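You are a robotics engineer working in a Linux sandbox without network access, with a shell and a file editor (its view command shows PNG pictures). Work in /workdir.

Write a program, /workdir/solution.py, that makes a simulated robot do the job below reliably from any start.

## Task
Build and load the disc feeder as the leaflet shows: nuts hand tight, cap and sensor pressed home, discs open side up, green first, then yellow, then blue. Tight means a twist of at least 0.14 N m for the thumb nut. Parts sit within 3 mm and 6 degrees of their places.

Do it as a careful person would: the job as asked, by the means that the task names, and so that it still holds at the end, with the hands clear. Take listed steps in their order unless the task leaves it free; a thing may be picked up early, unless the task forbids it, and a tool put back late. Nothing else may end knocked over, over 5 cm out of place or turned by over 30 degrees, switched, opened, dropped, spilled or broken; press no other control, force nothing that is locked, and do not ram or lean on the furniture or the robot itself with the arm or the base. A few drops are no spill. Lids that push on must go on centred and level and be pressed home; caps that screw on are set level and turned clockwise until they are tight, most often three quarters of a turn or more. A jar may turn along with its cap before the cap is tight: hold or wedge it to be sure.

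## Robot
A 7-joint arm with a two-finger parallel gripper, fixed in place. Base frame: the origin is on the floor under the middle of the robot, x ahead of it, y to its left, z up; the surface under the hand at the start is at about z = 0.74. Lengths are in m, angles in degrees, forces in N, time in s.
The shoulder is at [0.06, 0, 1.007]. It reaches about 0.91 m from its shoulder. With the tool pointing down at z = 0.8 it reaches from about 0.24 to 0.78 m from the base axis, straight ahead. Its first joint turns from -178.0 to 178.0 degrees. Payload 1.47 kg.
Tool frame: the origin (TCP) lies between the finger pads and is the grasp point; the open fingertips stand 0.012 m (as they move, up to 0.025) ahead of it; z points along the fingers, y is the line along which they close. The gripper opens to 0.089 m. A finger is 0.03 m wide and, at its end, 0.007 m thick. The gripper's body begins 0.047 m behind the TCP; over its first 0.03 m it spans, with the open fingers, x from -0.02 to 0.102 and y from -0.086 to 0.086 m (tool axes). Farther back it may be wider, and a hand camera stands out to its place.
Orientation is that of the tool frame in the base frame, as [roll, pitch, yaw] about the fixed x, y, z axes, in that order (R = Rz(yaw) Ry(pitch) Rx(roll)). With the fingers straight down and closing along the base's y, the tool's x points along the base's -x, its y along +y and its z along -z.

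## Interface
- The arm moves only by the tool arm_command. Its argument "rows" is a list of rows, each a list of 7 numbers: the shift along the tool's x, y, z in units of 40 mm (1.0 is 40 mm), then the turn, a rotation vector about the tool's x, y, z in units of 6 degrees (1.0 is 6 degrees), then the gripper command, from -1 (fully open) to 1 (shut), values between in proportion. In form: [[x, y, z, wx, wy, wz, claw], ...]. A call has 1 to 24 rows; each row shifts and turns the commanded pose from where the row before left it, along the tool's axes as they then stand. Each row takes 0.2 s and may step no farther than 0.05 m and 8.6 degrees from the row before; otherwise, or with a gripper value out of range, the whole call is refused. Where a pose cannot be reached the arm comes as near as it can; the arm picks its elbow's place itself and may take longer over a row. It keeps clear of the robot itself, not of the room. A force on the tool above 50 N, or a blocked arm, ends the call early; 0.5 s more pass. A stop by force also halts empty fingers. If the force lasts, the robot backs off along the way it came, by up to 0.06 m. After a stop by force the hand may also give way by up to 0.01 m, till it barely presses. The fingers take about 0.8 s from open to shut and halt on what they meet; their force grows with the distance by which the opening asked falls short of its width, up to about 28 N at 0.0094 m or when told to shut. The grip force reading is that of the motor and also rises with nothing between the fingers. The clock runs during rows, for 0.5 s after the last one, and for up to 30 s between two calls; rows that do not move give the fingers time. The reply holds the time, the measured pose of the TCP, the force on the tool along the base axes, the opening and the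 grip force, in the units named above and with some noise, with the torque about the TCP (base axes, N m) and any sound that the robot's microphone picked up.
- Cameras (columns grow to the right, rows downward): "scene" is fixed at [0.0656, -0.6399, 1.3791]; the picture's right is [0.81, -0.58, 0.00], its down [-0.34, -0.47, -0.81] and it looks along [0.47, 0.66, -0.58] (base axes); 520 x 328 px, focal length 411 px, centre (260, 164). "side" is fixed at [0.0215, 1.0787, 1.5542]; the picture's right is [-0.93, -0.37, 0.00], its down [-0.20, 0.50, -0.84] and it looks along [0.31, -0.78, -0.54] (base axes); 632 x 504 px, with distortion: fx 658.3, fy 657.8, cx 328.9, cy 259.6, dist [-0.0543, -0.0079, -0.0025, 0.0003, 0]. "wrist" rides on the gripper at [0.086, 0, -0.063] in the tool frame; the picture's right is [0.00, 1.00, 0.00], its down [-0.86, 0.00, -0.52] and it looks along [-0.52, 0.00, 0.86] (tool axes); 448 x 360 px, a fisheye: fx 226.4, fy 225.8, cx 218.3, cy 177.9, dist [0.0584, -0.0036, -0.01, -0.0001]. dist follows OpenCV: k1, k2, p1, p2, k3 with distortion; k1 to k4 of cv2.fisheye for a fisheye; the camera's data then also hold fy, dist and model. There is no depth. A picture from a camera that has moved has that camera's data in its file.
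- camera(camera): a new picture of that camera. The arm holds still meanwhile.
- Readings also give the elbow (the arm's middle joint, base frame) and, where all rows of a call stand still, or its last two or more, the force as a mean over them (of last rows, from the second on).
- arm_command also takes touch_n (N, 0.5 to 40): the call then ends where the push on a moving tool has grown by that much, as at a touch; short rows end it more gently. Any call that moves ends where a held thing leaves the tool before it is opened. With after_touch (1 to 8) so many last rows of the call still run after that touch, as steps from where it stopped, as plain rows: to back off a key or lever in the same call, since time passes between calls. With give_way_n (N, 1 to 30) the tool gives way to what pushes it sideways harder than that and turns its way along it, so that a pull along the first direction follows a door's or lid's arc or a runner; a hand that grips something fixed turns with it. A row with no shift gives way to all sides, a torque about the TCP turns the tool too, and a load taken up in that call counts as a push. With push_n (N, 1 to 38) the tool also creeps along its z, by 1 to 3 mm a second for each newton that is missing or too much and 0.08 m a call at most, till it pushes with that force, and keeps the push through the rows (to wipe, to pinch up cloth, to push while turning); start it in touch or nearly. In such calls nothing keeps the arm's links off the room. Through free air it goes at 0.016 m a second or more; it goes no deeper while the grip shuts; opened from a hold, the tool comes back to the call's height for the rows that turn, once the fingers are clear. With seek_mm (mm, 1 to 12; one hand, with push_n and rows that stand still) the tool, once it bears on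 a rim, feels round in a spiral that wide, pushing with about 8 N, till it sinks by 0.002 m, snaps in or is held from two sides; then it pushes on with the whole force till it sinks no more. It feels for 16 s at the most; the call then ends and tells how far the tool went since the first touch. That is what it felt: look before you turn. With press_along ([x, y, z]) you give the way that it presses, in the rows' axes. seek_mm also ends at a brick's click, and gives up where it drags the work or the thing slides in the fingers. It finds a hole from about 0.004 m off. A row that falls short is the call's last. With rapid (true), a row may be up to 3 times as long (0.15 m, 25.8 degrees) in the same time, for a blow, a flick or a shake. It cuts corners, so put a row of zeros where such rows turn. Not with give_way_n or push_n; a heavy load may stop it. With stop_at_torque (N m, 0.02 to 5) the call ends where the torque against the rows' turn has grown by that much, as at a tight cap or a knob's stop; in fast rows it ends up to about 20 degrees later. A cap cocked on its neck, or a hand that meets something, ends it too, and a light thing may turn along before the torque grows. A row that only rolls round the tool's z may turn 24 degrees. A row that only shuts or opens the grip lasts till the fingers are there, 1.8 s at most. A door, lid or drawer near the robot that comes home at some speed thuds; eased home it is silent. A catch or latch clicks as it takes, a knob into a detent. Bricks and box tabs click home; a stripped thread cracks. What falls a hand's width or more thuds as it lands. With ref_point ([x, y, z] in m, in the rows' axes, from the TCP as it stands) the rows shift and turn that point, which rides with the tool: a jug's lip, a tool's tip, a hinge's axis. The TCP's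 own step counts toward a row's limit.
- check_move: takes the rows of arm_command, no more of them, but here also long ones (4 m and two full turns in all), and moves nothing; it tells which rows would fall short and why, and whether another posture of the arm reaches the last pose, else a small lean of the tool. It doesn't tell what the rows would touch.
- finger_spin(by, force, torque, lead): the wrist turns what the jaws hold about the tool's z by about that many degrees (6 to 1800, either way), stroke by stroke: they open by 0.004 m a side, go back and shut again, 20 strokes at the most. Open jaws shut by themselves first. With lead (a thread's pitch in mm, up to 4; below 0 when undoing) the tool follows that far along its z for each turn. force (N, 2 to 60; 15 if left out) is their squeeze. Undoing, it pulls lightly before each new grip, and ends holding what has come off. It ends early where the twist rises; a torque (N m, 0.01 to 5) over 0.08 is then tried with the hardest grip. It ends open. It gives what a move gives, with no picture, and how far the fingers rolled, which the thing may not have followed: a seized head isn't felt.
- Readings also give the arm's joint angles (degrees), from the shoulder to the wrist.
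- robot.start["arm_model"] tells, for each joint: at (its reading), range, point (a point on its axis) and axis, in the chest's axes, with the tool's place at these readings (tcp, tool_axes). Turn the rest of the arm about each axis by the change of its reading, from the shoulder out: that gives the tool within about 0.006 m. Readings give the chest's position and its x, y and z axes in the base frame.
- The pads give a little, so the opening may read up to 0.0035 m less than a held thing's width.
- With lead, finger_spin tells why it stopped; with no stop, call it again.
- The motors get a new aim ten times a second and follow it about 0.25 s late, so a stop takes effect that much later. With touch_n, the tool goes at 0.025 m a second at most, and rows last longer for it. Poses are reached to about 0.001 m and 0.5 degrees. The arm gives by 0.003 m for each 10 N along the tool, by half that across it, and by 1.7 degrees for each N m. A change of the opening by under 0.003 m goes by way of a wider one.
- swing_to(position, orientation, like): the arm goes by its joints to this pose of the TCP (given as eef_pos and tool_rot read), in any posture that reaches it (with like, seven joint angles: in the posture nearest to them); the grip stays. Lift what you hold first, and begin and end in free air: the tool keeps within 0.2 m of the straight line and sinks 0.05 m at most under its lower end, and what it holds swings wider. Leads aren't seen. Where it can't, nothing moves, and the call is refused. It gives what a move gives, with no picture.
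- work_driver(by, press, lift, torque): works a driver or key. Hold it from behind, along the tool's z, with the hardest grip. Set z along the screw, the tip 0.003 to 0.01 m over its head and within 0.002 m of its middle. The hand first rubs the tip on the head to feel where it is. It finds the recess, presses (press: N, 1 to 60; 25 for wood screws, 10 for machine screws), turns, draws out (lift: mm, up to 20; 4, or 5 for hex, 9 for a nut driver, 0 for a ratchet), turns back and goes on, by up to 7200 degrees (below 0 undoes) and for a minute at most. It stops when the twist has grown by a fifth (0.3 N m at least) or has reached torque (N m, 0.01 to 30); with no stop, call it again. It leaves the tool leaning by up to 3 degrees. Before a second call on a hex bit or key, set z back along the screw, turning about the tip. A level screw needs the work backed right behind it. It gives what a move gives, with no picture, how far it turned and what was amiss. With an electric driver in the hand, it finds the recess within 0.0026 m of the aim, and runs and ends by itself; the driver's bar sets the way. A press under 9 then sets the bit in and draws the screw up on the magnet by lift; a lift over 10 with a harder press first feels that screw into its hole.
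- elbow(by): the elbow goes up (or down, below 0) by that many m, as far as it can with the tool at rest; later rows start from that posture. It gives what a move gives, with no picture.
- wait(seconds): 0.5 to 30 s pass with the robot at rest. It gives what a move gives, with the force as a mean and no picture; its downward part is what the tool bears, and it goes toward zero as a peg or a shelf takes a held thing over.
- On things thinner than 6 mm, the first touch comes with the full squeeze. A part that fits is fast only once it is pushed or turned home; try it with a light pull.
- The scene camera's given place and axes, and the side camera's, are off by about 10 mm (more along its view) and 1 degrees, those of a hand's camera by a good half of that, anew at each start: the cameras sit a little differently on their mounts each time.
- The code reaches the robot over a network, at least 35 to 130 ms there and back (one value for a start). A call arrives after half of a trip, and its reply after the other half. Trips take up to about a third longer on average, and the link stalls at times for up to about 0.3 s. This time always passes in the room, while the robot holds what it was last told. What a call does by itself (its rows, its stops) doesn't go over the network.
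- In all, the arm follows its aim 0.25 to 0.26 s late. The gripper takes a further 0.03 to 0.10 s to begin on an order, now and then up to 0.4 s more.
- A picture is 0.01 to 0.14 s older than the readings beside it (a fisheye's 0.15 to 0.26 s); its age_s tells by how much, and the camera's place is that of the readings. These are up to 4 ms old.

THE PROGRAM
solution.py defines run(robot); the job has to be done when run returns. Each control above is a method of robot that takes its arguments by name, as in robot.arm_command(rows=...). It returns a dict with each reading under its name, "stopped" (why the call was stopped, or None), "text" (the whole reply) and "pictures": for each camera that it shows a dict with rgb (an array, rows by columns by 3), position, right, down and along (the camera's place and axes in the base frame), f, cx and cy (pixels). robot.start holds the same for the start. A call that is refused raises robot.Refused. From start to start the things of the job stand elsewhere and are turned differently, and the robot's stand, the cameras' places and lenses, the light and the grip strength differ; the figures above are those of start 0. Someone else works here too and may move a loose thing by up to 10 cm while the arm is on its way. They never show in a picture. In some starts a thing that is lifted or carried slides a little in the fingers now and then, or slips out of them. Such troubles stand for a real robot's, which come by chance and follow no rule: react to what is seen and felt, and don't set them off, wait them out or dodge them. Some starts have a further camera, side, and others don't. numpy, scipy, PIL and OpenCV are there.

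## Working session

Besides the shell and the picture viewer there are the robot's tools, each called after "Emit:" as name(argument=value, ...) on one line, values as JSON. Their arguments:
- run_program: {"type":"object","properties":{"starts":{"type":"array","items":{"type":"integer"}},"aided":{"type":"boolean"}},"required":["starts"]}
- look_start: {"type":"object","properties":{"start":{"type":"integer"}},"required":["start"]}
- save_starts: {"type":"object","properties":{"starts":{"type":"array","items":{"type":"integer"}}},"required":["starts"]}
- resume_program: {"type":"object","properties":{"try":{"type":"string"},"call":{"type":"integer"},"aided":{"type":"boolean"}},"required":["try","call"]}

Start 0 reads:
time_s: 0.0
eef_pos: [0.4517, 0.1013, 1.0123]
tool_rot: [180.0, 0.0, 180.0]
contact_force: [-0.1, -0.3, -0.6]
wrist_torque: [0.0, 0.0, 0.03]
finger_gap: 0.0888
grasp_force: 0.1
joint angles: [86.0, -31.8, -58.8, 122.6, -27.6, 76.8, -141.7]
elbow: [0.0939, -0.1344, 1.2704]
chest position: [0.0001, 0.0001, 1.007]
chest axes: [[1.0, 0.0004, 0.0], [-0.0004, 1.0, 0.0], [0.0, 0.0, 1.0]]
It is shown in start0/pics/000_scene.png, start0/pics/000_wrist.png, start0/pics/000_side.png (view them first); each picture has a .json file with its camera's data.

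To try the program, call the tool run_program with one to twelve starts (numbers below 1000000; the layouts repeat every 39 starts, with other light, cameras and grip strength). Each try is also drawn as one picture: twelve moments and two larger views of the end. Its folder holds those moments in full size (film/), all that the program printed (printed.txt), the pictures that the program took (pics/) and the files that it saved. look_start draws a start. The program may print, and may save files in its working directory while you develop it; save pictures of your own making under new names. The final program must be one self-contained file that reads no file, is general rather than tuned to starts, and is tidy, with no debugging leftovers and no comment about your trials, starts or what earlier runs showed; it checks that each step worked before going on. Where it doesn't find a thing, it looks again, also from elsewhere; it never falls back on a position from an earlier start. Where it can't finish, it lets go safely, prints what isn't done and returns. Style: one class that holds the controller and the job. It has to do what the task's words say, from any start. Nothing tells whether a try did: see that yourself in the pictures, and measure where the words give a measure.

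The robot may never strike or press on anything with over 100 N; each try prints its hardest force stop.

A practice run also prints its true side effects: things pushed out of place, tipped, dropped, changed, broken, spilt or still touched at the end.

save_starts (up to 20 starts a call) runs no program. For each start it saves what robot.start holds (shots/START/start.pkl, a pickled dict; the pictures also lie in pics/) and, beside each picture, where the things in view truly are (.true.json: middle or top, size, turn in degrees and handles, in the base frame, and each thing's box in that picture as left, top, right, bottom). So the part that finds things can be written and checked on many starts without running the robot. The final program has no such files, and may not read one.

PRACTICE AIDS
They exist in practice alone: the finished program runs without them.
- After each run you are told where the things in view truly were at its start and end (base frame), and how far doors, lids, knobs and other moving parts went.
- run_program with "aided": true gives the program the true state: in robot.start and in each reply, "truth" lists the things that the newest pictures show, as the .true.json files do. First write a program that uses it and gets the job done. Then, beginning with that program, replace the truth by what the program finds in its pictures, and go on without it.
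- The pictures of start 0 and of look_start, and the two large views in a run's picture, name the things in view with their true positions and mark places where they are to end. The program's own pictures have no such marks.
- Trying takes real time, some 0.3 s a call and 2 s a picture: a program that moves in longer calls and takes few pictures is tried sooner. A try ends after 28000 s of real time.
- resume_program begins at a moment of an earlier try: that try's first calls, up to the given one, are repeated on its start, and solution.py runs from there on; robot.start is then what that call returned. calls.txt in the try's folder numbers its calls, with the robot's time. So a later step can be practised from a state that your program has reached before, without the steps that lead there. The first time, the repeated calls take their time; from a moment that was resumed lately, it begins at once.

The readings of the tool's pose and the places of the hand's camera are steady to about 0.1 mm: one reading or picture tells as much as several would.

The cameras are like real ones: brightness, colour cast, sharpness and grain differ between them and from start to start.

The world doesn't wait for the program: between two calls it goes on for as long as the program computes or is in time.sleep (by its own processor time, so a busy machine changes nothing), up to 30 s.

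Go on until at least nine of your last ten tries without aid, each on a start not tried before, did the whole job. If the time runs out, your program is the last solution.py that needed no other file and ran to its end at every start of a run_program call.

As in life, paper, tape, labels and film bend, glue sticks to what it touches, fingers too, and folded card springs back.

```bash
cd /workdir; ls -laR . | head -50; cat start0/pics/*.json; nproc; free -g; python3 -c "import cv2, scipy, numpy; print(cv2.__version__, scipy.__version__, numpy.__version__)"; python3 --version; pip list 2>/dev/null
```

```text
.:
total 16
drwxr-xr-x  4 agent agent 4096 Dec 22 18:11 .
drwxr-xr-x 22 root  root  4096 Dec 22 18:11 ..
drwxr-xr-x  2 agent agent 4096 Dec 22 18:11 pics
drwxr-xr-x  3 agent agent 4096 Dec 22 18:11 start0

./pics:
total 8
drwxr-xr-x 2 agent agent 4096 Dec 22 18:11 .
drwxr-xr-x 4 agent agent 4096 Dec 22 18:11 ..

./start0:
total 12
drwxr-xr-x 3 agent agent 4096 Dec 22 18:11 .
drwxr-xr-x 4 agent agent 4096 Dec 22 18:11 ..
drwxr-xr-x 2 agent agent 4096 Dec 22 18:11 pics

./start0/pics:
total 912
drwxr-xr-x 2 agent agent   4096 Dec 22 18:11 .
drwxr-xr-x 3 agent agent   4096 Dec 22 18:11 ..
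-rw-r--r-- 1 agent agent    197 Jan  1  1970 000_scene.json
-rw-r--r-- 1 agent agent 249705 Jan  1  1970 000_scene.png
-rw-r--r-- 1 agent agent    278 Jan  1  1970 000_side.json
-rw-r--r-- 1 agent agent 435103 Jan  1  1970 000_side.png
-rw-r--r-- 1 agent agent    271 Jan  1  1970 000_wrist.json
-rw-r--r-- 1 agent agent 223859 Jan  1  1970 000_wrist.png
{"position": [0.0656, -0.6399, 1.3791], "right": [0.8132, -0.582, 0.0], "down": [-0.3378, -0.472, -0.8143], "along": [0.4739, 0.6622, -0.5804], "f": 411.1, "cx": 260.0, "cy": 164.0, "age_s": 0.135}{"position": [0.0215, 1.0787, 1.5542], "right": [-0.9306, -0.366, 0.0], "down": [-0.1974, 0.5018, -0.8422], "along": [0.3082, -0.7837, -0.5392], "f": 658.3, "cx": 328.9, "cy": 259.6, "fy": 657.8, "dist": [-0.0543, -0.0079, -0.0025, 0.0003, 0], "model": "radial", "age_s": 0.121}{"position": [0.3656, 0.0998, 1.0758], "right": [-0.0021, 1.0, 0.0005], "down": [0.8547, 0.0015, 0.5191], "along": [0.5191, 0.0015, -0.8547], "f": 226.4, "cx": 218.3, "cy": 177.9, "fy": 225.8, "dist": [0.0584, -0.0036, -0.01, -0.0001], "model": "fisheye", "age_s": 0.243}2
               total        used        free      shared  buff/cache   available
Mem:               3           0           3           0           0           3
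Swap:              0           0           0
4.12.0 1.16.1 2.3.5
Python 3.13.15
```

View /workdir/start0/pics/000_scene.png

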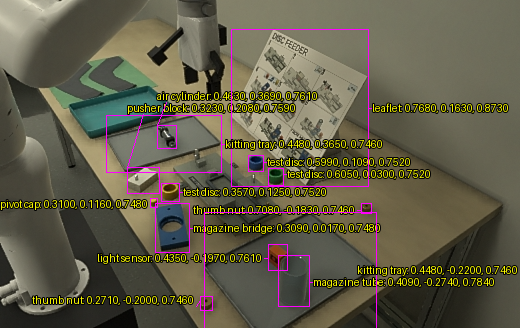

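View /workdir/start0/pics/000_wrist.png

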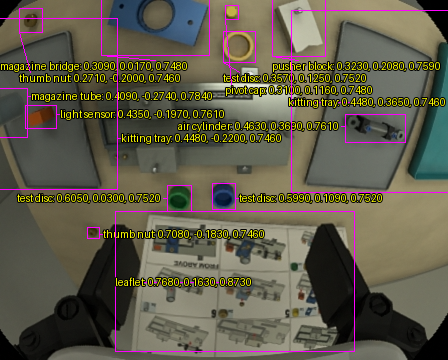

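View /workdir/start0/pics/000_side.png

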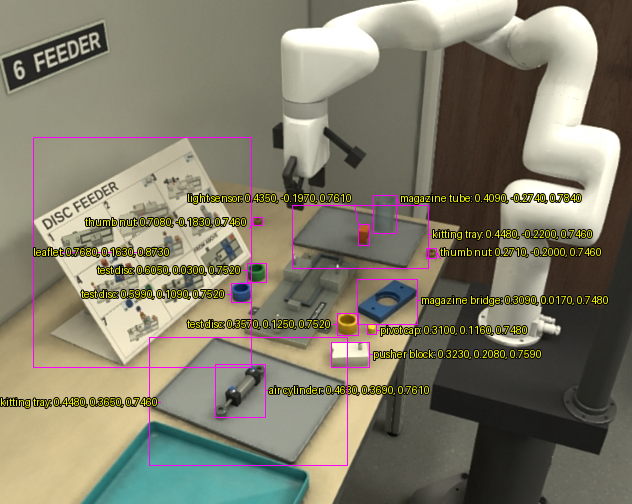

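Emit:
save_starts(starts=[0,1,2,3,4,5,6,7,8,9,10,11,12,13,14,15,16,17,18,19])

```text
shots/0: start.pkl, pics/000_scene.true.json, pics/000_wrist.true.json, pics/000_side.true.json
shots/1: start.pkl, pics/000_scene.true.json, pics/000_wrist.true.json, pics/000_side.true.json
shots/2: start.pkl, pics/000_scene.true.json, pics/000_wrist.true.json, pics/000_side.true.json
shots/3: start.pkl, pics/000_scene.true.json, pics/000_wrist.true.json, pics/000_side.true.json
shots/4: start.pkl, pics/000_scene.true.json, pics/000_wrist.true.json, pics/000_side.true.json
shots/5: start.pkl, pics/000_scene.true.json, pics/000_wrist.true.json, pics/000_side.true.json
shots/6: start.pkl, pics/000_scene.true.json, pics/000_wrist.true.json, pics/000_side.true.json
shots/7: start.pkl, pics/000_scene.true.json, pics/000_wrist.true.json, pics/000_side.true.json
shots/8: start.pkl, pics/000_scene.true.json, pics/000_wrist.true.json, pics/000_side.true.json
shots/9: start.pkl, pics/000_scene.true.json, pics/000_wrist.true.json, pics/000_side.true.json
shots/10: start.pkl, pics/000_scene.true.json, pics/000_wrist.true.json, pics/000_side.true.json
shots/11: start.pkl, pics/000_scene.true.json, pics/000_wrist.true.json, pics/000_side.true.json
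shots/12: start.pkl, pics/000_scene.true.json, pics/000_wrist.true.json, pics/000_side.true.json
shots/13: start.pkl, pics/000_scene.true.json, pics/000_wrist.true.json, pics/000_side.true.json
shots/14: start.pkl, pics/000_scene.true.json, pics/000_wrist.true.json, pics/000_side.true.json
shots/15: start.pkl, pics/000_scene.true.json, pics/000_wrist.true.json, pics/000_side.true.json
shots/16: start.pkl, pics/000_scene.true.json, pics/000_wrist.true.json, pics/000_side.true.json
shots/17: start.pkl, pics/000_scene.true.json, pics/000_wrist.true.json, pics/000_side.true.json
shots/18: start.pkl, pics/000_scene.true.json, pics/000_wrist.true.json, pics/000_side.true.json
shots/19: start.pkl, pics/000_scene.true.json, pics/000_wrist.true.json, pics/000_side.true.json
```

```bash
cd /workdir; ls -R shots/0; cat shots/0/pics/000_scene.true.json; echo; cat shots/0/pics/000_wrist.true.json; echo; python3 -c "
import pickle
d=pickle.load(open('shots/0/start.pkl','rb'))
for k,v in d.items():
    if k=='pictures':
        for c,p in v.items(): print(c,{a:(b if a!='rgb' else b.shape) for a,b in p.items()})
    else: print(k,v)
"
```

```text
shots/0:
pics
start.pkl

shots/0/pics:
000_scene.json
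000_scene.png
000_scene.true.json
000_side.json
000_side.png
000_side.true.json
000_wrist.json
000_wrist.png
000_wrist.true.json
{"time_s": 0.0, "things": [{"name": "pusher block", "centre": [0.323, 0.208, 0.759], "size": [0.066, 0.042, 0.038], "yaw": 25.0, "tilt": 0, "foot_top_z": [0.74, 0.778], "box": [127, 167, 159, 193]}, {"name": "air cylinder", "centre": [0.463, 0.369, 0.761], "size": [0.133, 0.024, 0.035], "yaw": 82.0, "tilt": 0, "foot_top_z": [0.744, 0.779], "box": [157, 125, 176, 148]}, {"name": "magazine bridge", "centre": [0.309, 0.017, 0.748], "size": [0.058, 0.126, 0.016], "yaw": -19.0, "tilt": 0, "foot_top_z": [0.74, 0.756], "box": [155, 203, 189, 252]}, {"name": "magazine tube", "centre": [0.409, -0.274, 0.784], "size": [0.05, 0.05, 0.08], "yaw": 112.0, "tilt": 0, "foot_top_z": [0.744, 0.824], "box": [278, 255, 309, 306]}, {"name": "test disc", "centre": [0.605, 0.03, 0.752], "size": [0.04, 0.04, 0.024], "yaw": -84.0, "tilt": 0, "foot_top_z": [0.74, 0.764], "box": [268, 168, 283, 185]}, {"name": "test disc", "centre": [0.357, 0.125, 0.752], "size": [0.04, 0.04, 0.024], "yaw": 89.0, "tilt": 0, "foot_top_z": [0.74, 0.764], "box": [161, 183, 179, 201]}, {"name": "test disc", "centre": [0.599, 0.109, 0.752], "size": [0.04, 0.04, 0.024], "yaw": -145.0, "tilt": 0, "foot_top_z": [0.74, 0.764], "box": [248, 155, 263, 171]}, {"name": "light sensor", "centre": [0.435, -0.197, 0.761], "size": [0.032, 0.02, 0.034], "yaw": -83.0, "tilt": 0, "foot_top_z": [0.744, 0.778], "box": [268, 244, 287, 270]}, {"name": "thumb nut", "centre": [0.708, -0.183, 0.746], "size": [0.022, 0.022, 0.012], "yaw": 17.0, "tilt": 0, "foot_top_z": [0.74, 0.752], "box": [361, 203, 371, 213]}, {"name": "thumb nut", "centre": [0.271, -0.2, 0.746], "size": [0.022, 0.022, 0.012], "yaw": -77.0, "tilt":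 0, "foot_top_z": [0.74, 0.752], "box": [200, 296, 212, 310]}, {"name": "pivot cap", "centre": [0.31, 0.116, 0.748], "size": [0.016, 0.016, 0.015], "yaw": -128.0, "tilt": 0, "foot_top_z": [0.74, 0.755], "box": [150, 198, 157, 207]}, {"name": "leaflet", "centre": [0.768, 0.163, 0.873], "size": [0.42, 0.193, 0.265], "yaw": -96.0, "tilt": 0, "foot_top_z": [0.74, 1.005], "box": [231, 29, 368, 186]}, {"name": "kitting tray", "centre": [0.448, 0.365, 0.746], "size": [0.2, 0.28, 0.012], "yaw": -95.0, "tilt": 0, "foot_top_z": [0.74, 0.752], "box": [106, 115, 221, 172]}, {"name": "kitting tray", "centre": [0.448, -0.22, 0.746], "size": [0.2, 0.28, 0.012], "yaw": -90.0, "tilt": 0, "foot_top_z": [0.74, 0.752], "box": [204, 212, 376, 328]}]}
{"time_s": 0.0, "things": [{"name": "pusher block", "centre": [0.323, 0.208, 0.759], "size": [0.066, 0.042, 0.038], "yaw": 25.0, "tilt": 0, "foot_top_z": [0.74, 0.778], "box": [272, -7, 325, 56]}, {"name": "air cylinder", "centre": [0.463, 0.369, 0.761], "size": [0.133, 0.024, 0.035], "yaw": 82.0, "tilt": 0, "foot_top_z": [0.744, 0.779], "box": [345, 114, 405, 142]}, {"name": "magazine bridge", "centre": [0.309, 0.017, 0.748], "size": [0.058, 0.126, 0.016], "yaw": -19.0, "tilt": 0, "foot_top_z": [0.74, 0.756], "box": [101, -25, 209, 55]}, {"name": "magazine tube", "centre": [0.409, -0.274, 0.784], "size": [0.05, 0.05, 0.08], "yaw": 112.0, "tilt": 0, "foot_top_z": [0.744, 0.824], "box": [-28, 88, 27, 137]}, {"name": "test disc", "centre": [0.605, 0.03, 0.752], "size": [0.04, 0.04, 0.024], "yaw": -84.0, "tilt": 0, "foot_top_z": [0.74, 0.764], "box": [167, 185, 191, 211]}, {"name": "test disc", "centre": [0.357, 0.125, 0.752], "size": [0.04, 0.04, 0.024], "yaw": 89.0, "tilt": 0, "foot_top_z": [0.74, 0.764], "box": [223, 31, 255, 62]}, {"name": "test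 disc", "centre": [0.599, 0.109, 0.752], "size": [0.04, 0.04, 0.024], "yaw": -145.0, "tilt": 0, "foot_top_z": [0.74, 0.764], "box": [212, 183, 235, 209]}, {"name": "light sensor", "centre": [0.435, -0.197, 0.761], "size": [0.032, 0.02, 0.034], "yaw": -83.0, "tilt": 0, "foot_top_z": [0.744, 0.778], "box": [25, 105, 56, 128]}, {"name": "thumb nut", "centre": [0.708, -0.183, 0.746], "size": [0.022, 0.022, 0.012], "yaw": 17.0, "tilt": 0, "foot_top_z": [0.74, 0.752], "box": [87, 227, 99, 238]}, {"name": "thumb nut", "centre": [0.271, -0.2, 0.746], "size": [0.022, 0.022, 0.012], "yaw": -77.0, "tilt": 0, "foot_top_z": [0.74, 0.752], "box": [19, 8, 42, 32]}, {"name": "pivot cap", "centre": [0.31, 0.116, 0.748], "size": [0.016, 0.016, 0.015], "yaw": -128.0, "tilt": 0, "foot_top_z": [0.74, 0.755], "box": [225, 5, 238, 19]}, {"name": "leaflet", "centre": [0.768, 0.163, 0.873], "size": [0.42, 0.193, 0.265], "yaw": -96.0, "tilt": 0, "foot_top_z": [0.74, 1.005], "box": [115, 211, 354, 351]}, {"name": "kitting tray", "centre": [0.448, 0.365, 0.746], "size": [0.2, 0.28, 0.012], "yaw": -95.0, "tilt": 0, "foot_top_z": [0.74, 0.752], "box": [291, 10, 448, 192]}, {"name": "kitting tray", "centre": [0.448, -0.22, 0.746], "size": [0.2, 0.28, 0.012], "yaw": -90.0, "tilt": 0, "foot_top_z": [0.74, 0.752], "box": [-27, 18, 117, 189]}]}
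stopped None
text time_s: 0.0
eef_pos: [0.4517, 0.1013, 1.0123]
tool_rot: [180.0, 0.0, 180.0]
contact_force: [-0.1, -0.3, -0.6]
wrist_torque: [0.0, 0.0, 0.03]
finger_gap: 0.0888
grasp_force: 0.1
joint angles: [86.0, -31.8, -58.8, 122.6, -27.6, 76.8, -141.7]
elbow: [0.0939, -0.1344, 1.2704]
chest position: [0.0001, 0.0001, 1.007]
chest axes: [[1.0, 0.0004, 0.0], [-0.0004, 1.0, 0.0], [0.0, 0.0, 1.0]]
time_s 0.0
eef_pos [0.4517, 0.1013, 1.0123]
tool_rot [180.0, 0.0, 180.0]
contact_force [-0.1, -0.3, -0.6]
wrist_torque [0.0, 0.0, 0.03]
finger_gap 0.0888
grasp_force 0.1
joint angles [86.0, -31.8, -58.8, 122.6, -27.6, 76.8, -141.7]
elbow [0.0939, -0.1344, 1.2704]
chest position [0.0001, 0.0001, 1.007]
chest axes [[1.0, 0.0004, 0.0], [-0.0004, 1.0, 0.0], [0.0, 0.0, 1.0]]
scene {'position': array([ 0.0656, -0.6399,  1.3791]), 'right': array([ 0.8132, -0.582 ,  0.    ]), 'down': array([-0.3378, -0.472 , -0.8143]), 'along': array([ 0.4739,  0.6622, -0.5804]), 'f': 411.1, 'cx': 260.0, 'cy': 164.0, 'age_s': 0.135, 'rgb': (328, 520, 3)}
wrist {'position': array([0.3656, 0.0998, 1.0758]), 'right': array([-2.1e-03,  1.0e+00,  5.0e-04]), 'down': array([0.8547, 0.0015, 0.5191]), 'along': array([ 0.5191,  0.0015, -0.8547]), 'f': 226.4, 'cx': 218.3, 'cy': 177.9, 'fy': 225.8, 'dist': array([ 0.0584, -0.0036, -0.01  , -0.0001]), 'model': 'fisheye', 'age_s': 0.243, 'rgb': (360, 448, 3)}
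side {'position': array([0.0215, 1.0787, 1.5542]), 'right': array([-0.9306, -0.366 ,  0.    ]), 'down': array([-0.1974,  0.5018, -0.8422]), 'along': array([ 0.3082, -0.7837, -0.5392]), 'f': 658.3, 'cx': 328.9, 'cy': 259.6, 'fy': 657.8, 'dist': array([-0.0543, -0.0079, -0.0025,  0.0003,  0.    ]), 'model': 'radial', 'age_s': 0.121, 'rgb': (504, 632, 3)}
arm_model {'at': [85.96, -31.78, -58.76, 122.64, -27.57, 76.77, -141.73], 'range': [[-175.0, 175.0], [-116.0, 118.0], [-175.0, 175.0], [-3.0, 181.0], [-175.0, 175.0], [-95.0, 178.0], [-175.0, 175.0]], 'point': [[0.06, 0.0, 0.0], [0.06, 0.0, 0.0], [0.0491, -0.1539, 0.2491], [0.0955, -0.134, 0.2634], [0.3919, 0.0541, 0.2521], [0.3919, 0.0541, 0.2521], [0.4516, 0.1012, 0.1551]], 'axis': [[0.0, 0.0, 1.0], [-0.9975, 0.0704, 0.0], [-0.0371, -0.5254, 0.8501], [-0.4662, 0.7615, 0.4503], [0.7643, 0.603, -0.2285], [-0.6194, 0.7851, -0.0004], [0.0005, -0.0001, -1.0]], 'slides': [False, False, False, False, False, False, False], 'tcp': [0.4516, 0.1011, 0.0053], 'tool_axes': [[-1.0, 0.0, -0.0005], [0.0, 1.0, -0.0001], [0.0005, -0.0001, -1.0]]}
```

Emit:
save_starts(starts=[20,21,22,23,24,25,26,27,28,29,30,31,32,33,34,35,36,37,38])

```text
shots/20: start.pkl, pics/000_scene.true.json, pics/000_wrist.true.json, pics/000_side.true.json
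shots/21: start.pkl, pics/000_scene.true.json, pics/000_wrist.true.json, pics/000_side.true.json
shots/22: start.pkl, pics/000_scene.true.json, pics/000_wrist.true.json, pics/000_side.true.json
shots/23: start.pkl, pics/000_scene.true.json, pics/000_wrist.true.json, pics/000_side.true.json
shots/24: start.pkl, pics/000_scene.true.json, pics/000_wrist.true.json, pics/000_side.true.json
shots/25: start.pkl, pics/000_scene.true.json, pics/000_wrist.true.json, pics/000_side.true.json
shots/26: start.pkl, pics/000_scene.true.json, pics/000_wrist.true.json, pics/000_side.true.json
shots/27: start.pkl, pics/000_scene.true.json, pics/000_wrist.true.json, pics/000_side.true.json
shots/28: start.pkl, pics/000_scene.true.json, pics/000_wrist.true.json, pics/000_side.true.json
shots/29: start.pkl, pics/000_scene.true.json, pics/000_wrist.true.json, pics/000_side.true.json
shots/30: start.pkl, pics/000_scene.true.json, pics/000_wrist.true.json, pics/000_side.true.json
shots/31: start.pkl, pics/000_scene.true.json, pics/000_wrist.true.json, pics/000_side.true.json
shots/32: start.pkl, pics/000_scene.true.json, pics/000_wrist.true.json, pics/000_side.true.json
shots/33: start.pkl, pics/000_scene.true.json, pics/000_wrist.true.json, pics/000_side.true.json
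shots/34: start.pkl, pics/000_scene.true.json, pics/000_wrist.true.json, pics/000_side.true.json
shots/35: start.pkl, pics/000_scene.true.json, pics/000_wrist.true.json, pics/000_side.true.json
shots/36: start.pkl, pics/000_scene.true.json, pics/000_wrist.true.json, pics/000_side.true.json
shots/37: start.pkl, pics/000_scene.true.json, pics/000_wrist.true.json, pics/000_side.true.json
shots/38: start.pkl, pics/000_scene.true.json, pics/000_wrist.true.json, pics/000_side.true.json
```

```bash
cd /workdir; mkdir -p tmp dev; cat > dev/mont.py <<'E'
import sys,cv2,numpy as np
def mont(files,cols,scale=1,out='tmp/m.png',labels=None):
    ims=[cv2.imread(f) if isinstance(f,str) else f for f in files]
    h=max(i.shape[0] for i in ims);w=max(i.shape[1] for i in ims)
    rows=(len(ims)+cols-1)//cols
    H,W=int(h*scale),int(w*scale)
    M=np.zeros((H*rows,W*cols,3),np.uint8)
    for k,i in enumerate(ims):
        j=cv2.resize(i,None,fx=scale,fy=scale,interpolation=cv2.INTER_CUBIC if scale>=1 else cv2.INTER_AREA)
        j=j[:H,:W].copy()
        if labels: cv2.putText(j,str(labels[k]),(4,16),0,0.55,(0,255,255),1,cv2.LINE_AA)
        M[(k//cols)*H:(k//cols)*H+j.shape[0],(k%cols)*W:(k%cols)*W+j.shape[1]]=j
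    cv2.imwrite(out,M)
if __name__=='__main__':
    mont(sys.argv[4:],int(sys.argv[2]),float(sys.argv[3]),sys.argv[1],[f.split('/')[-1][:-4] if 'shots' not in f else f.split('/')[1] for f in sys.argv[4:]])
E
python3 dev/mont.py tmp/a.png 1 2.5 shots/0/pics/000_side.png;python3 dev/mont.py tmp/b.png 1 3 shots/0/pics/000_wrist.png; python3 dev/mont.py tmp/c.png 3 1 shots/{1,2,3,4,5,6,7,8,9,10,11,12}/pics/000_scene.png; python3 dev/mont.py tmp/d.png 4 1 shots/{1,2,3,4,5,6,7,8,9,10,11,12}/pics/000_wrist.png
```

```text
(no output)
```

View /workdir/tmp/a.png

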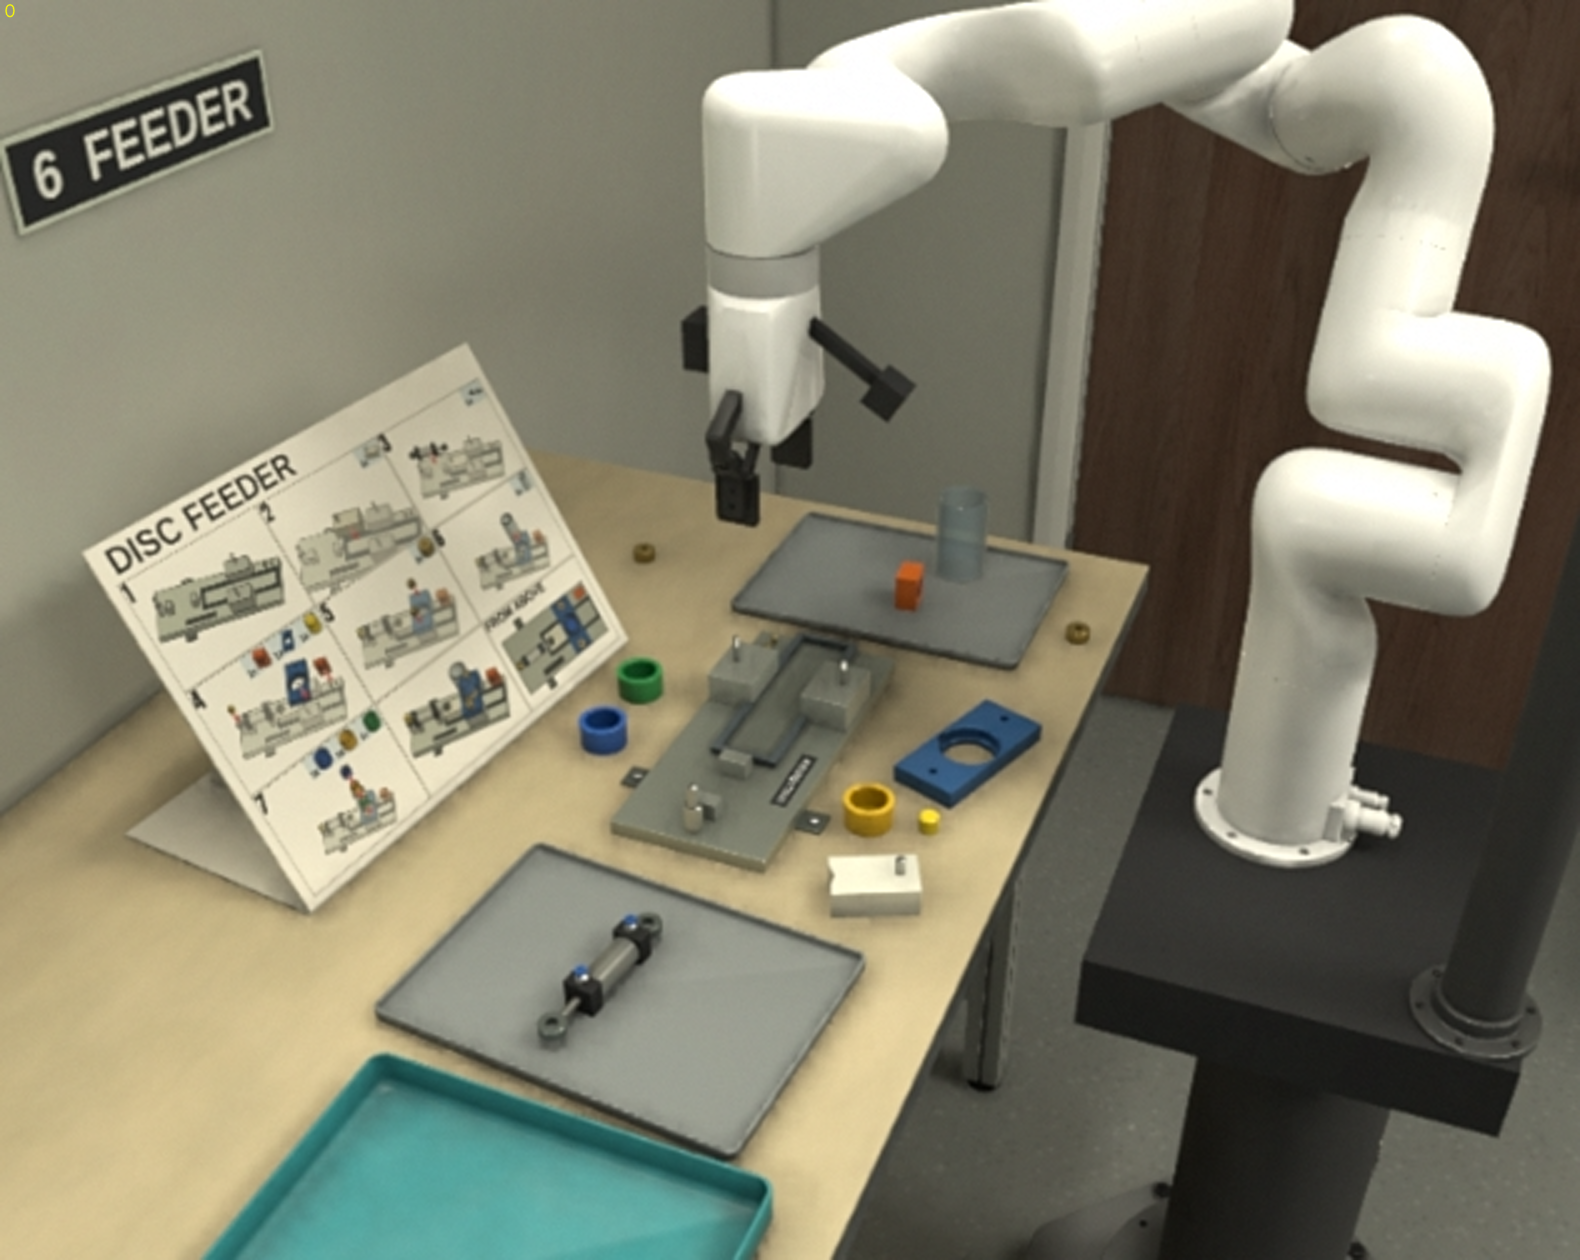

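View /workdir/tmp/b.png

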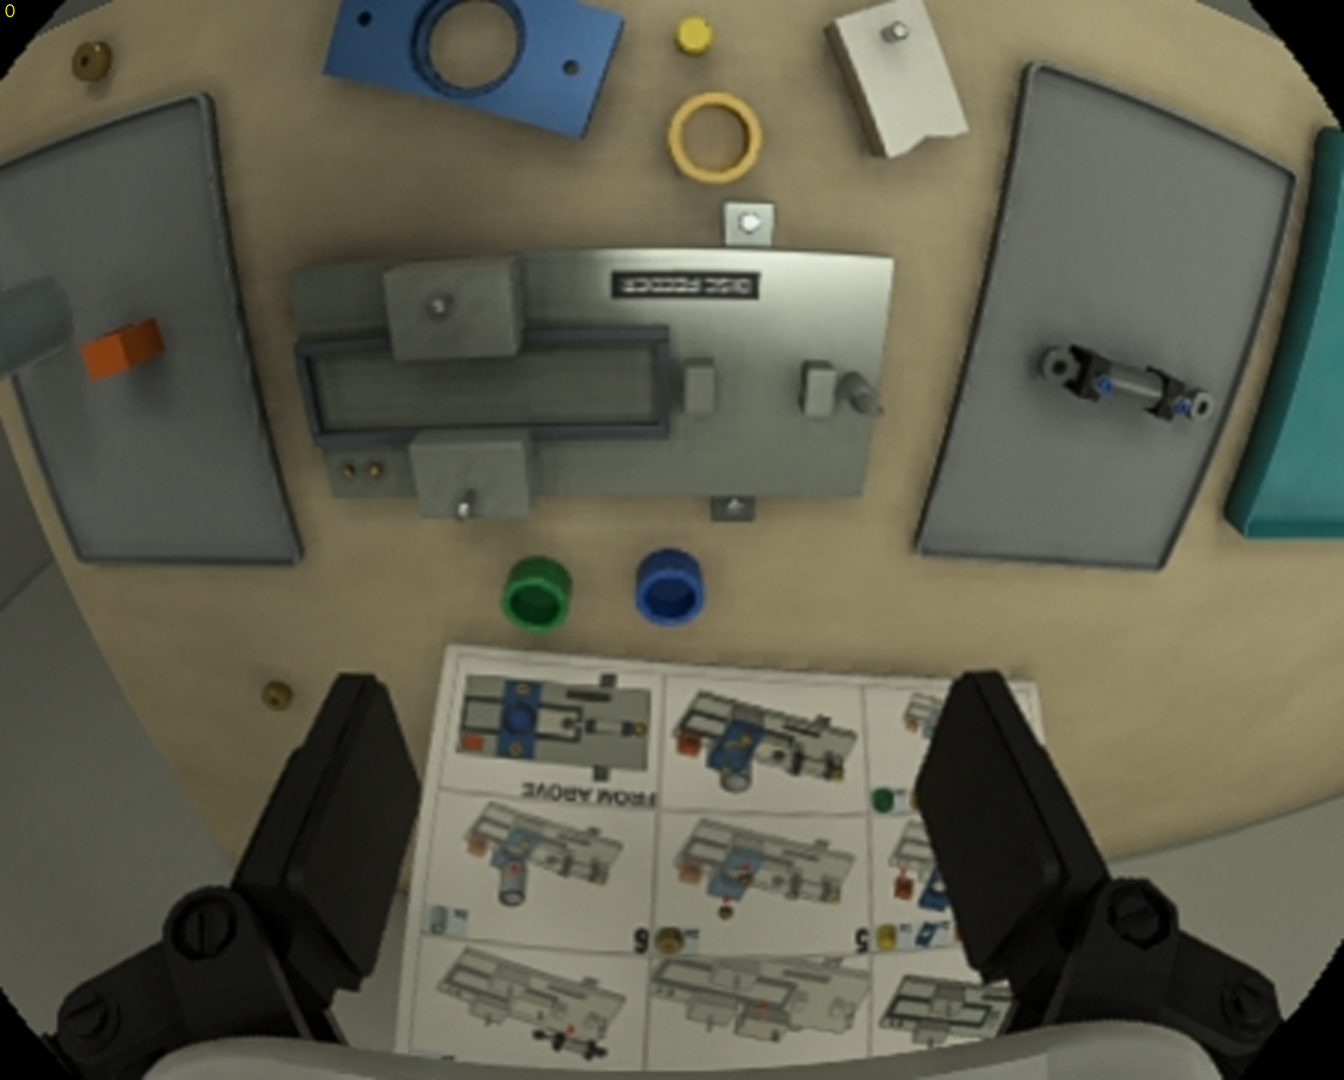

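View /workdir/tmp/c.png

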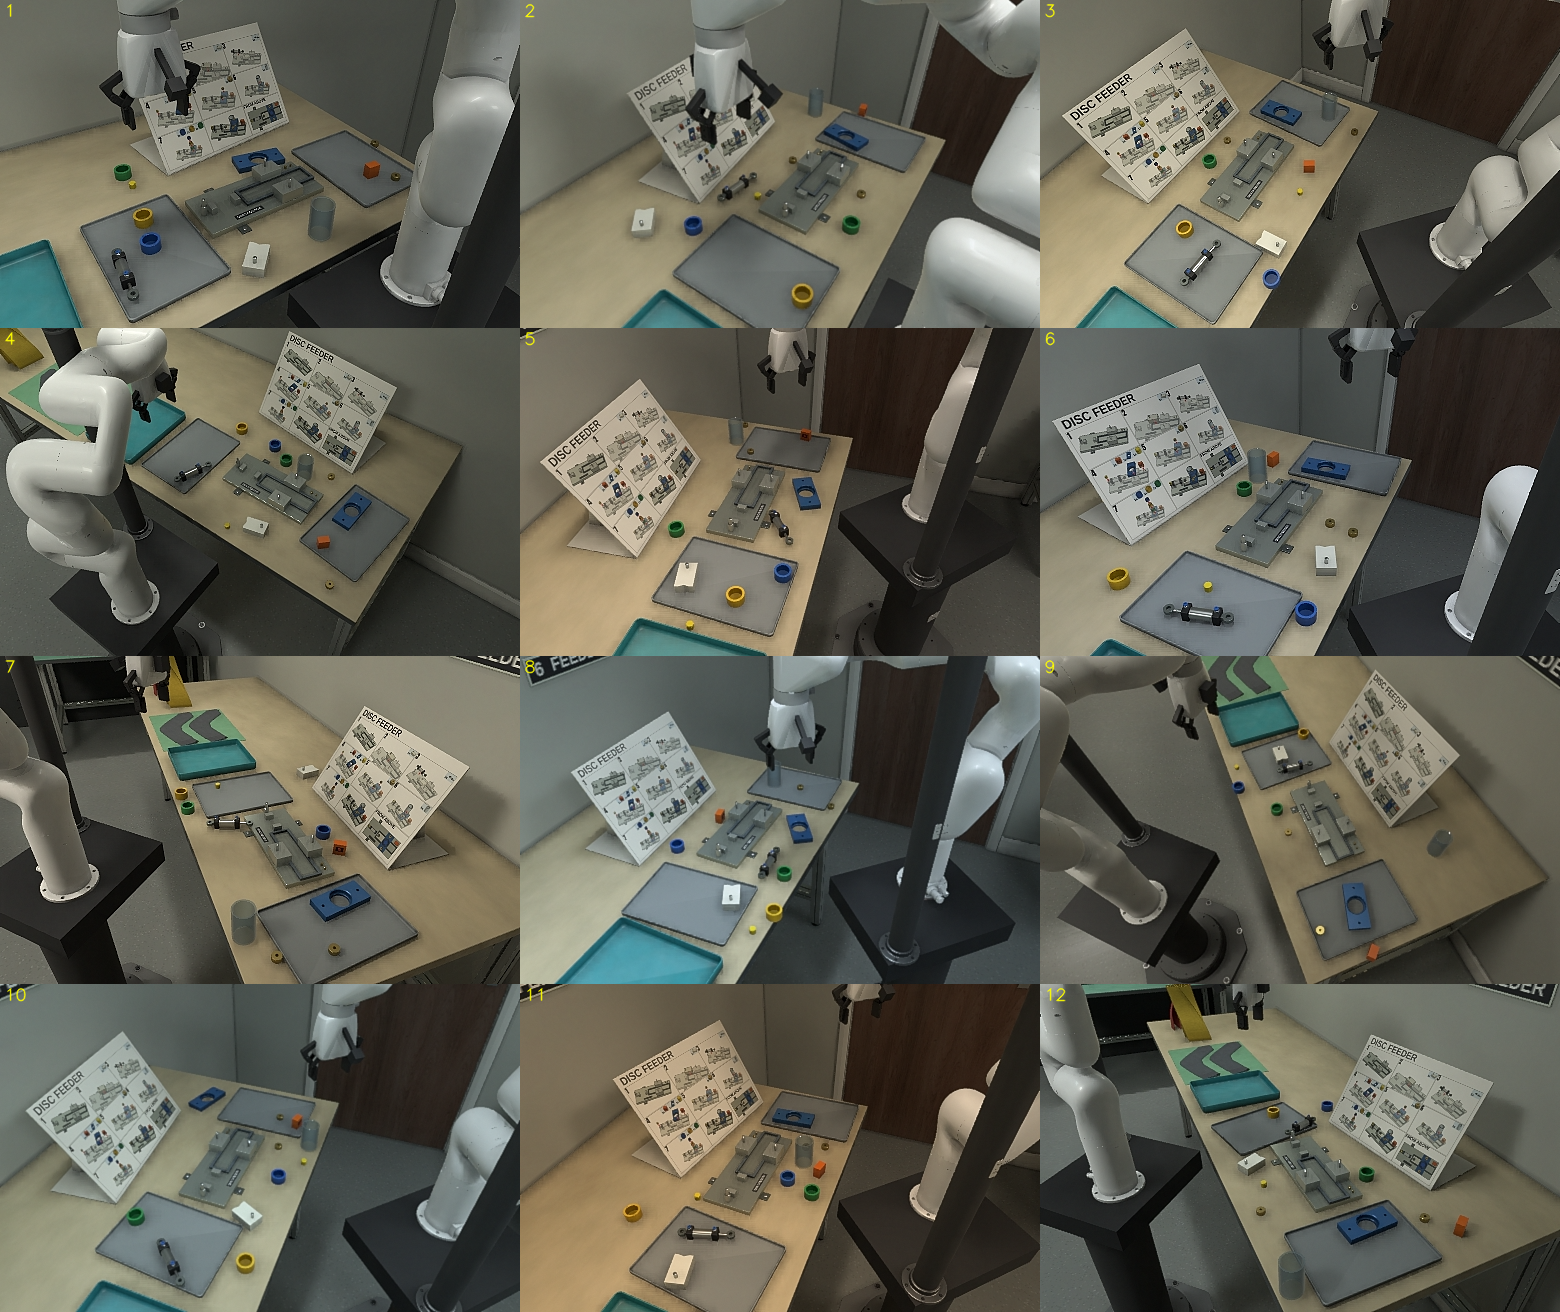

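View /workdir/tmp/d.png

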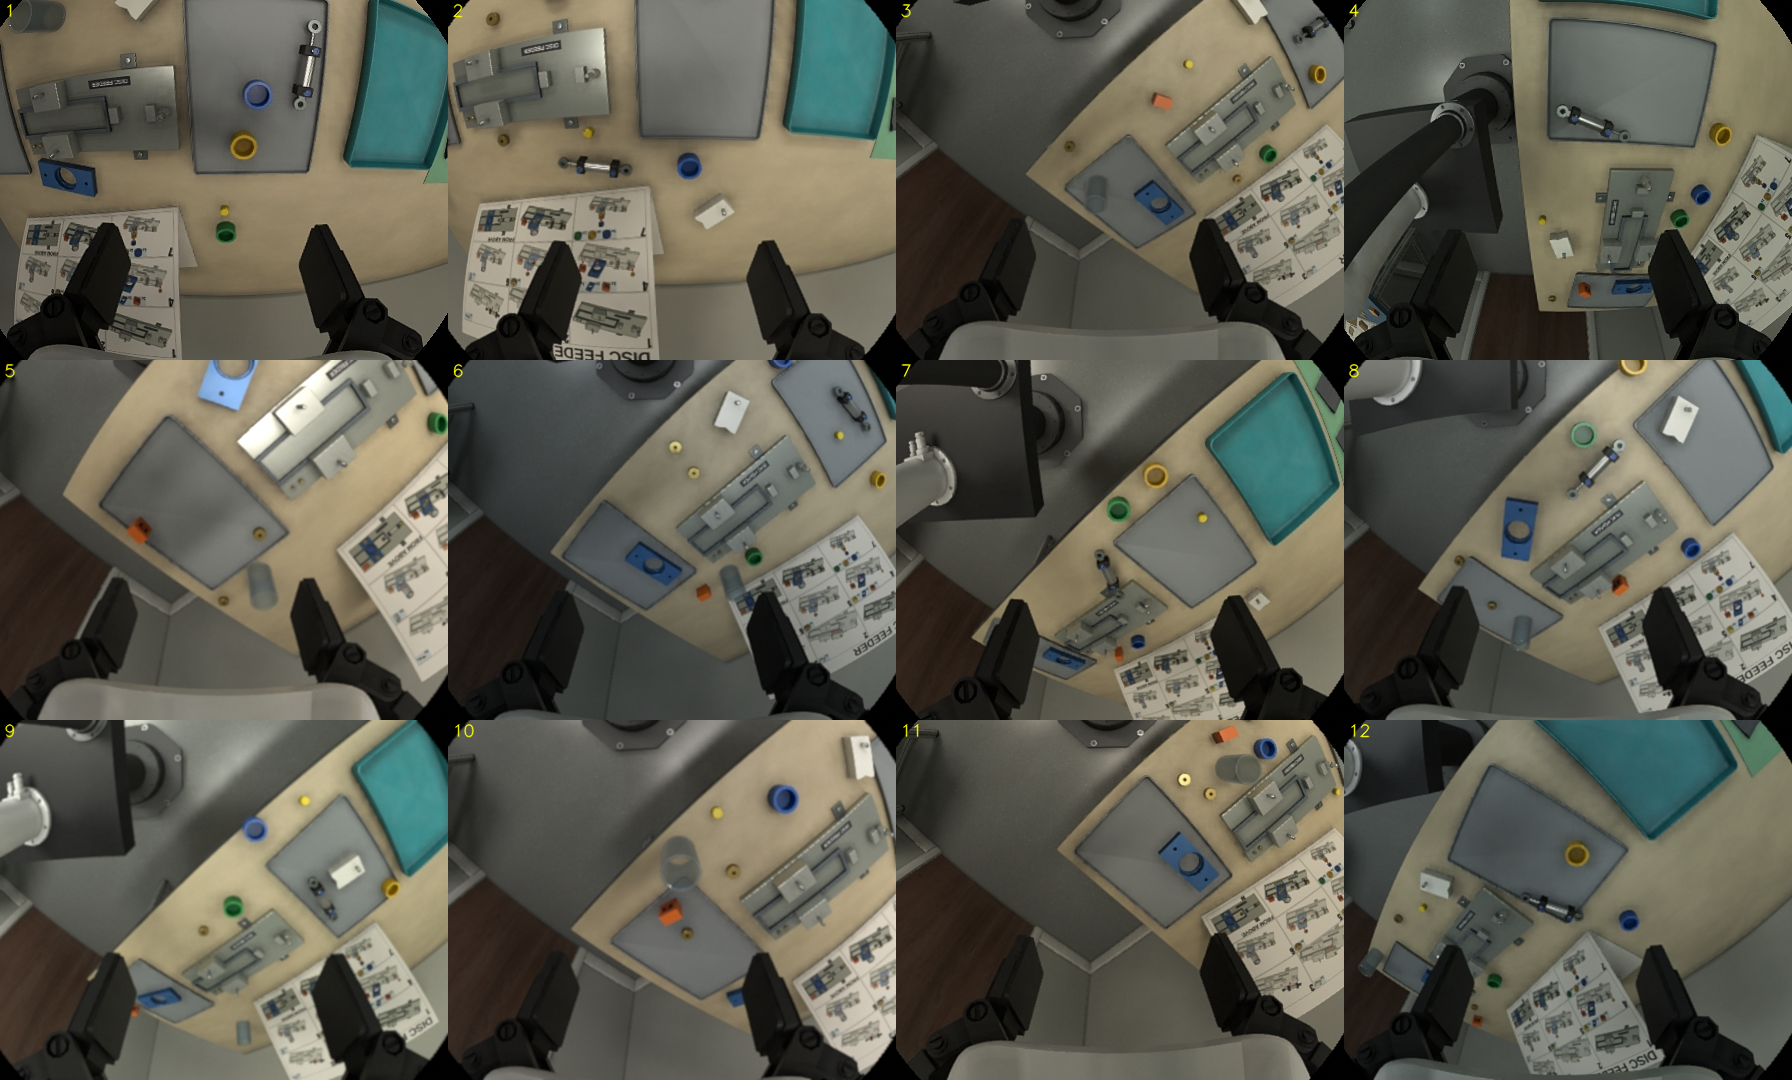

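```bash
cd /workdir; cat > dev/stats.py <<'E'
import json,pickle,glob,numpy as np,collections
by=collections.defaultdict(list)
for s in range(39):
    d=pickle.load(open(f'shots/{s}/start.pkl','rb'))
    th={}
    for f in glob.glob(f'shots/{s}/pics/*.true.json'):
        for t in json.load(open(f))['things']:
            th[(t['name'],tuple(t['centre']))]=t
    for k,t in th.items(): by[t['name']].append((s,t))
    lf=[t for t in th.values() if t['name']=='leaflet'][0]
    print(s,d['eef_pos'],d['tool_rot'][2],d['chest position'][2],list(d['pictures']),len(th),'leaf',lf['centre'][:2],lf['yaw'],lf['foot_top_z'][0],'sc',np.round(d['pictures']['scene']['position'],2), 'w',d['pictures']['wrist']['f'],d['pictures']['wrist']['rgb'].shape[:2])
for n,l in by.items():
    c=np.array([t['centre'] for s,t in l]);r=np.hypot(c[:,0],c[:,1])
    print(n,len(l),c.min(0),c.max(0),r.min().round(3),r.max().round(3),set(tuple(t['size']) for s,t in l),set(t['tilt'] for s,t in l),set(k for s,t in l for k in t))
E
python3 dev/stats.py
```

```text
0 [0.4517, 0.1013, 1.0123] 180.0 1.007 ['scene', 'wrist', 'side'] 14 leaf [0.768, 0.163] -96.0 0.74 sc [ 0.07 -0.64  1.38] w 226.4 (360, 448)
1 [0.4239, 0.3248, 1.0173] 180.0 1.0069 ['scene', 'wrist', 'side'] 14 leaf [0.734, 0.056] -82.0 0.74 sc [-0.24  0.56  1.38] w 226.4 (360, 448)
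2 [0.4914, -0.0522, 1.0308] 180.0 1.007 ['scene', 'wrist', 'side'] 14 leaf [0.744, -0.275] -83.0 0.74 sc [0.11 0.39 1.38] w 226.4 (360, 448)Traceback (most recent call last):
  File "/workdir/dev/stats.py", line 10, in <module>
    lf=[t for t in th.values() if t['name']=='leaflet'][0]
       ~~~~~~~~~~~~~~~~~~~~~~~~~~~~~~~~~~~~~~~~~~~~~~~~^^^
IndexError: list index out of range
```

```bash
cd /workdir; cat shots/3/pics/000_scene.true.json | head -c 1500; echo; grep -oh '"name": "[^"]*"' shots/*/pics/*.true.json | sort | uniq -c
```

```text
{"time_s": 0.0, "things": [{"name": "pusher block", "centre": [0.188, 0.443, 0.759], "size": [0.066, 0.042, 0.038], "yaw": 46.0, "tilt": 0, "foot_top_z": [0.74, 0.778], "box": [216, 230, 247, 259]}, {"name": "air cylinder", "centre": [0.189, 0.617, 0.761], "size": [0.133, 0.024, 0.035], "yaw": -49.0, "tilt": 0, "foot_top_z": [0.744, 0.779], "box": [140, 240, 181, 286]}, {"name": "magazine bridge", "centre": [0.639, 0.304, 0.752], "size": [0.058, 0.126, 0.016], "yaw": -46.0, "tilt": 0, "foot_top_z": [0.744, 0.76], "box": [220, 100, 262, 126]}, {"name": "magazine tube", "centre": [0.587, 0.156, 0.784], "size": [0.05, 0.05, 0.08], "yaw": -129.0, "tilt": 0, "foot_top_z": [0.744, 0.824], "box": [281, 92, 298, 121]}, {"name": "test disc", "centre": [0.499, 0.559, 0.752], "size": [0.04, 0.04, 0.024], "yaw": -153.0, "tilt": 0, "foot_top_z": [0.74, 0.764], "box": [162, 154, 177, 169]}, {"name": "test disc", "centre": [0.289, 0.647, 0.756], "size": [0.04, 0.04, 0.024], "yaw": 37.0, "tilt": 0, "foot_top_z": [0.744, 0.768], "box": [136, 220, 154, 238]}, {"name": "test disc", "centre": [0.102, 0.463, 0.752], "size": [0.04, 0.04, 0.024], "yaw": -40.0, "tilt": 0, "foot_top_z": [0.74, 0.764], "box": [223, 269, 240, 289]}, {"name": "light sensor", "centre":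 [0.393, 0.282, 0.757], "size": [0.032, 0.02, 0.034], "yaw": 74.0, "tilt": 0, "foot_top_z": [0.74, 0.774], "box": [264, 160, 275, 173]}, {"name": "thumb nut", "centre": [0.493, 0.1, 0.746], "size": [0.022, 0.022, 0.012], "yaw": 179.0, "tilt
    117 "name": "air cylinder"
    117 "name": "kitting tray"
     36 "name": "leaflet"
    117 "name": "light sensor"
     27 "name": "linen tray"
    117 "name": "magazine bridge"
    117 "name": "magazine tube"
    117 "name": "pivot cap"
    117 "name": "pusher block"
    351 "name": "test disc"
    234 "name": "thumb nut"
```

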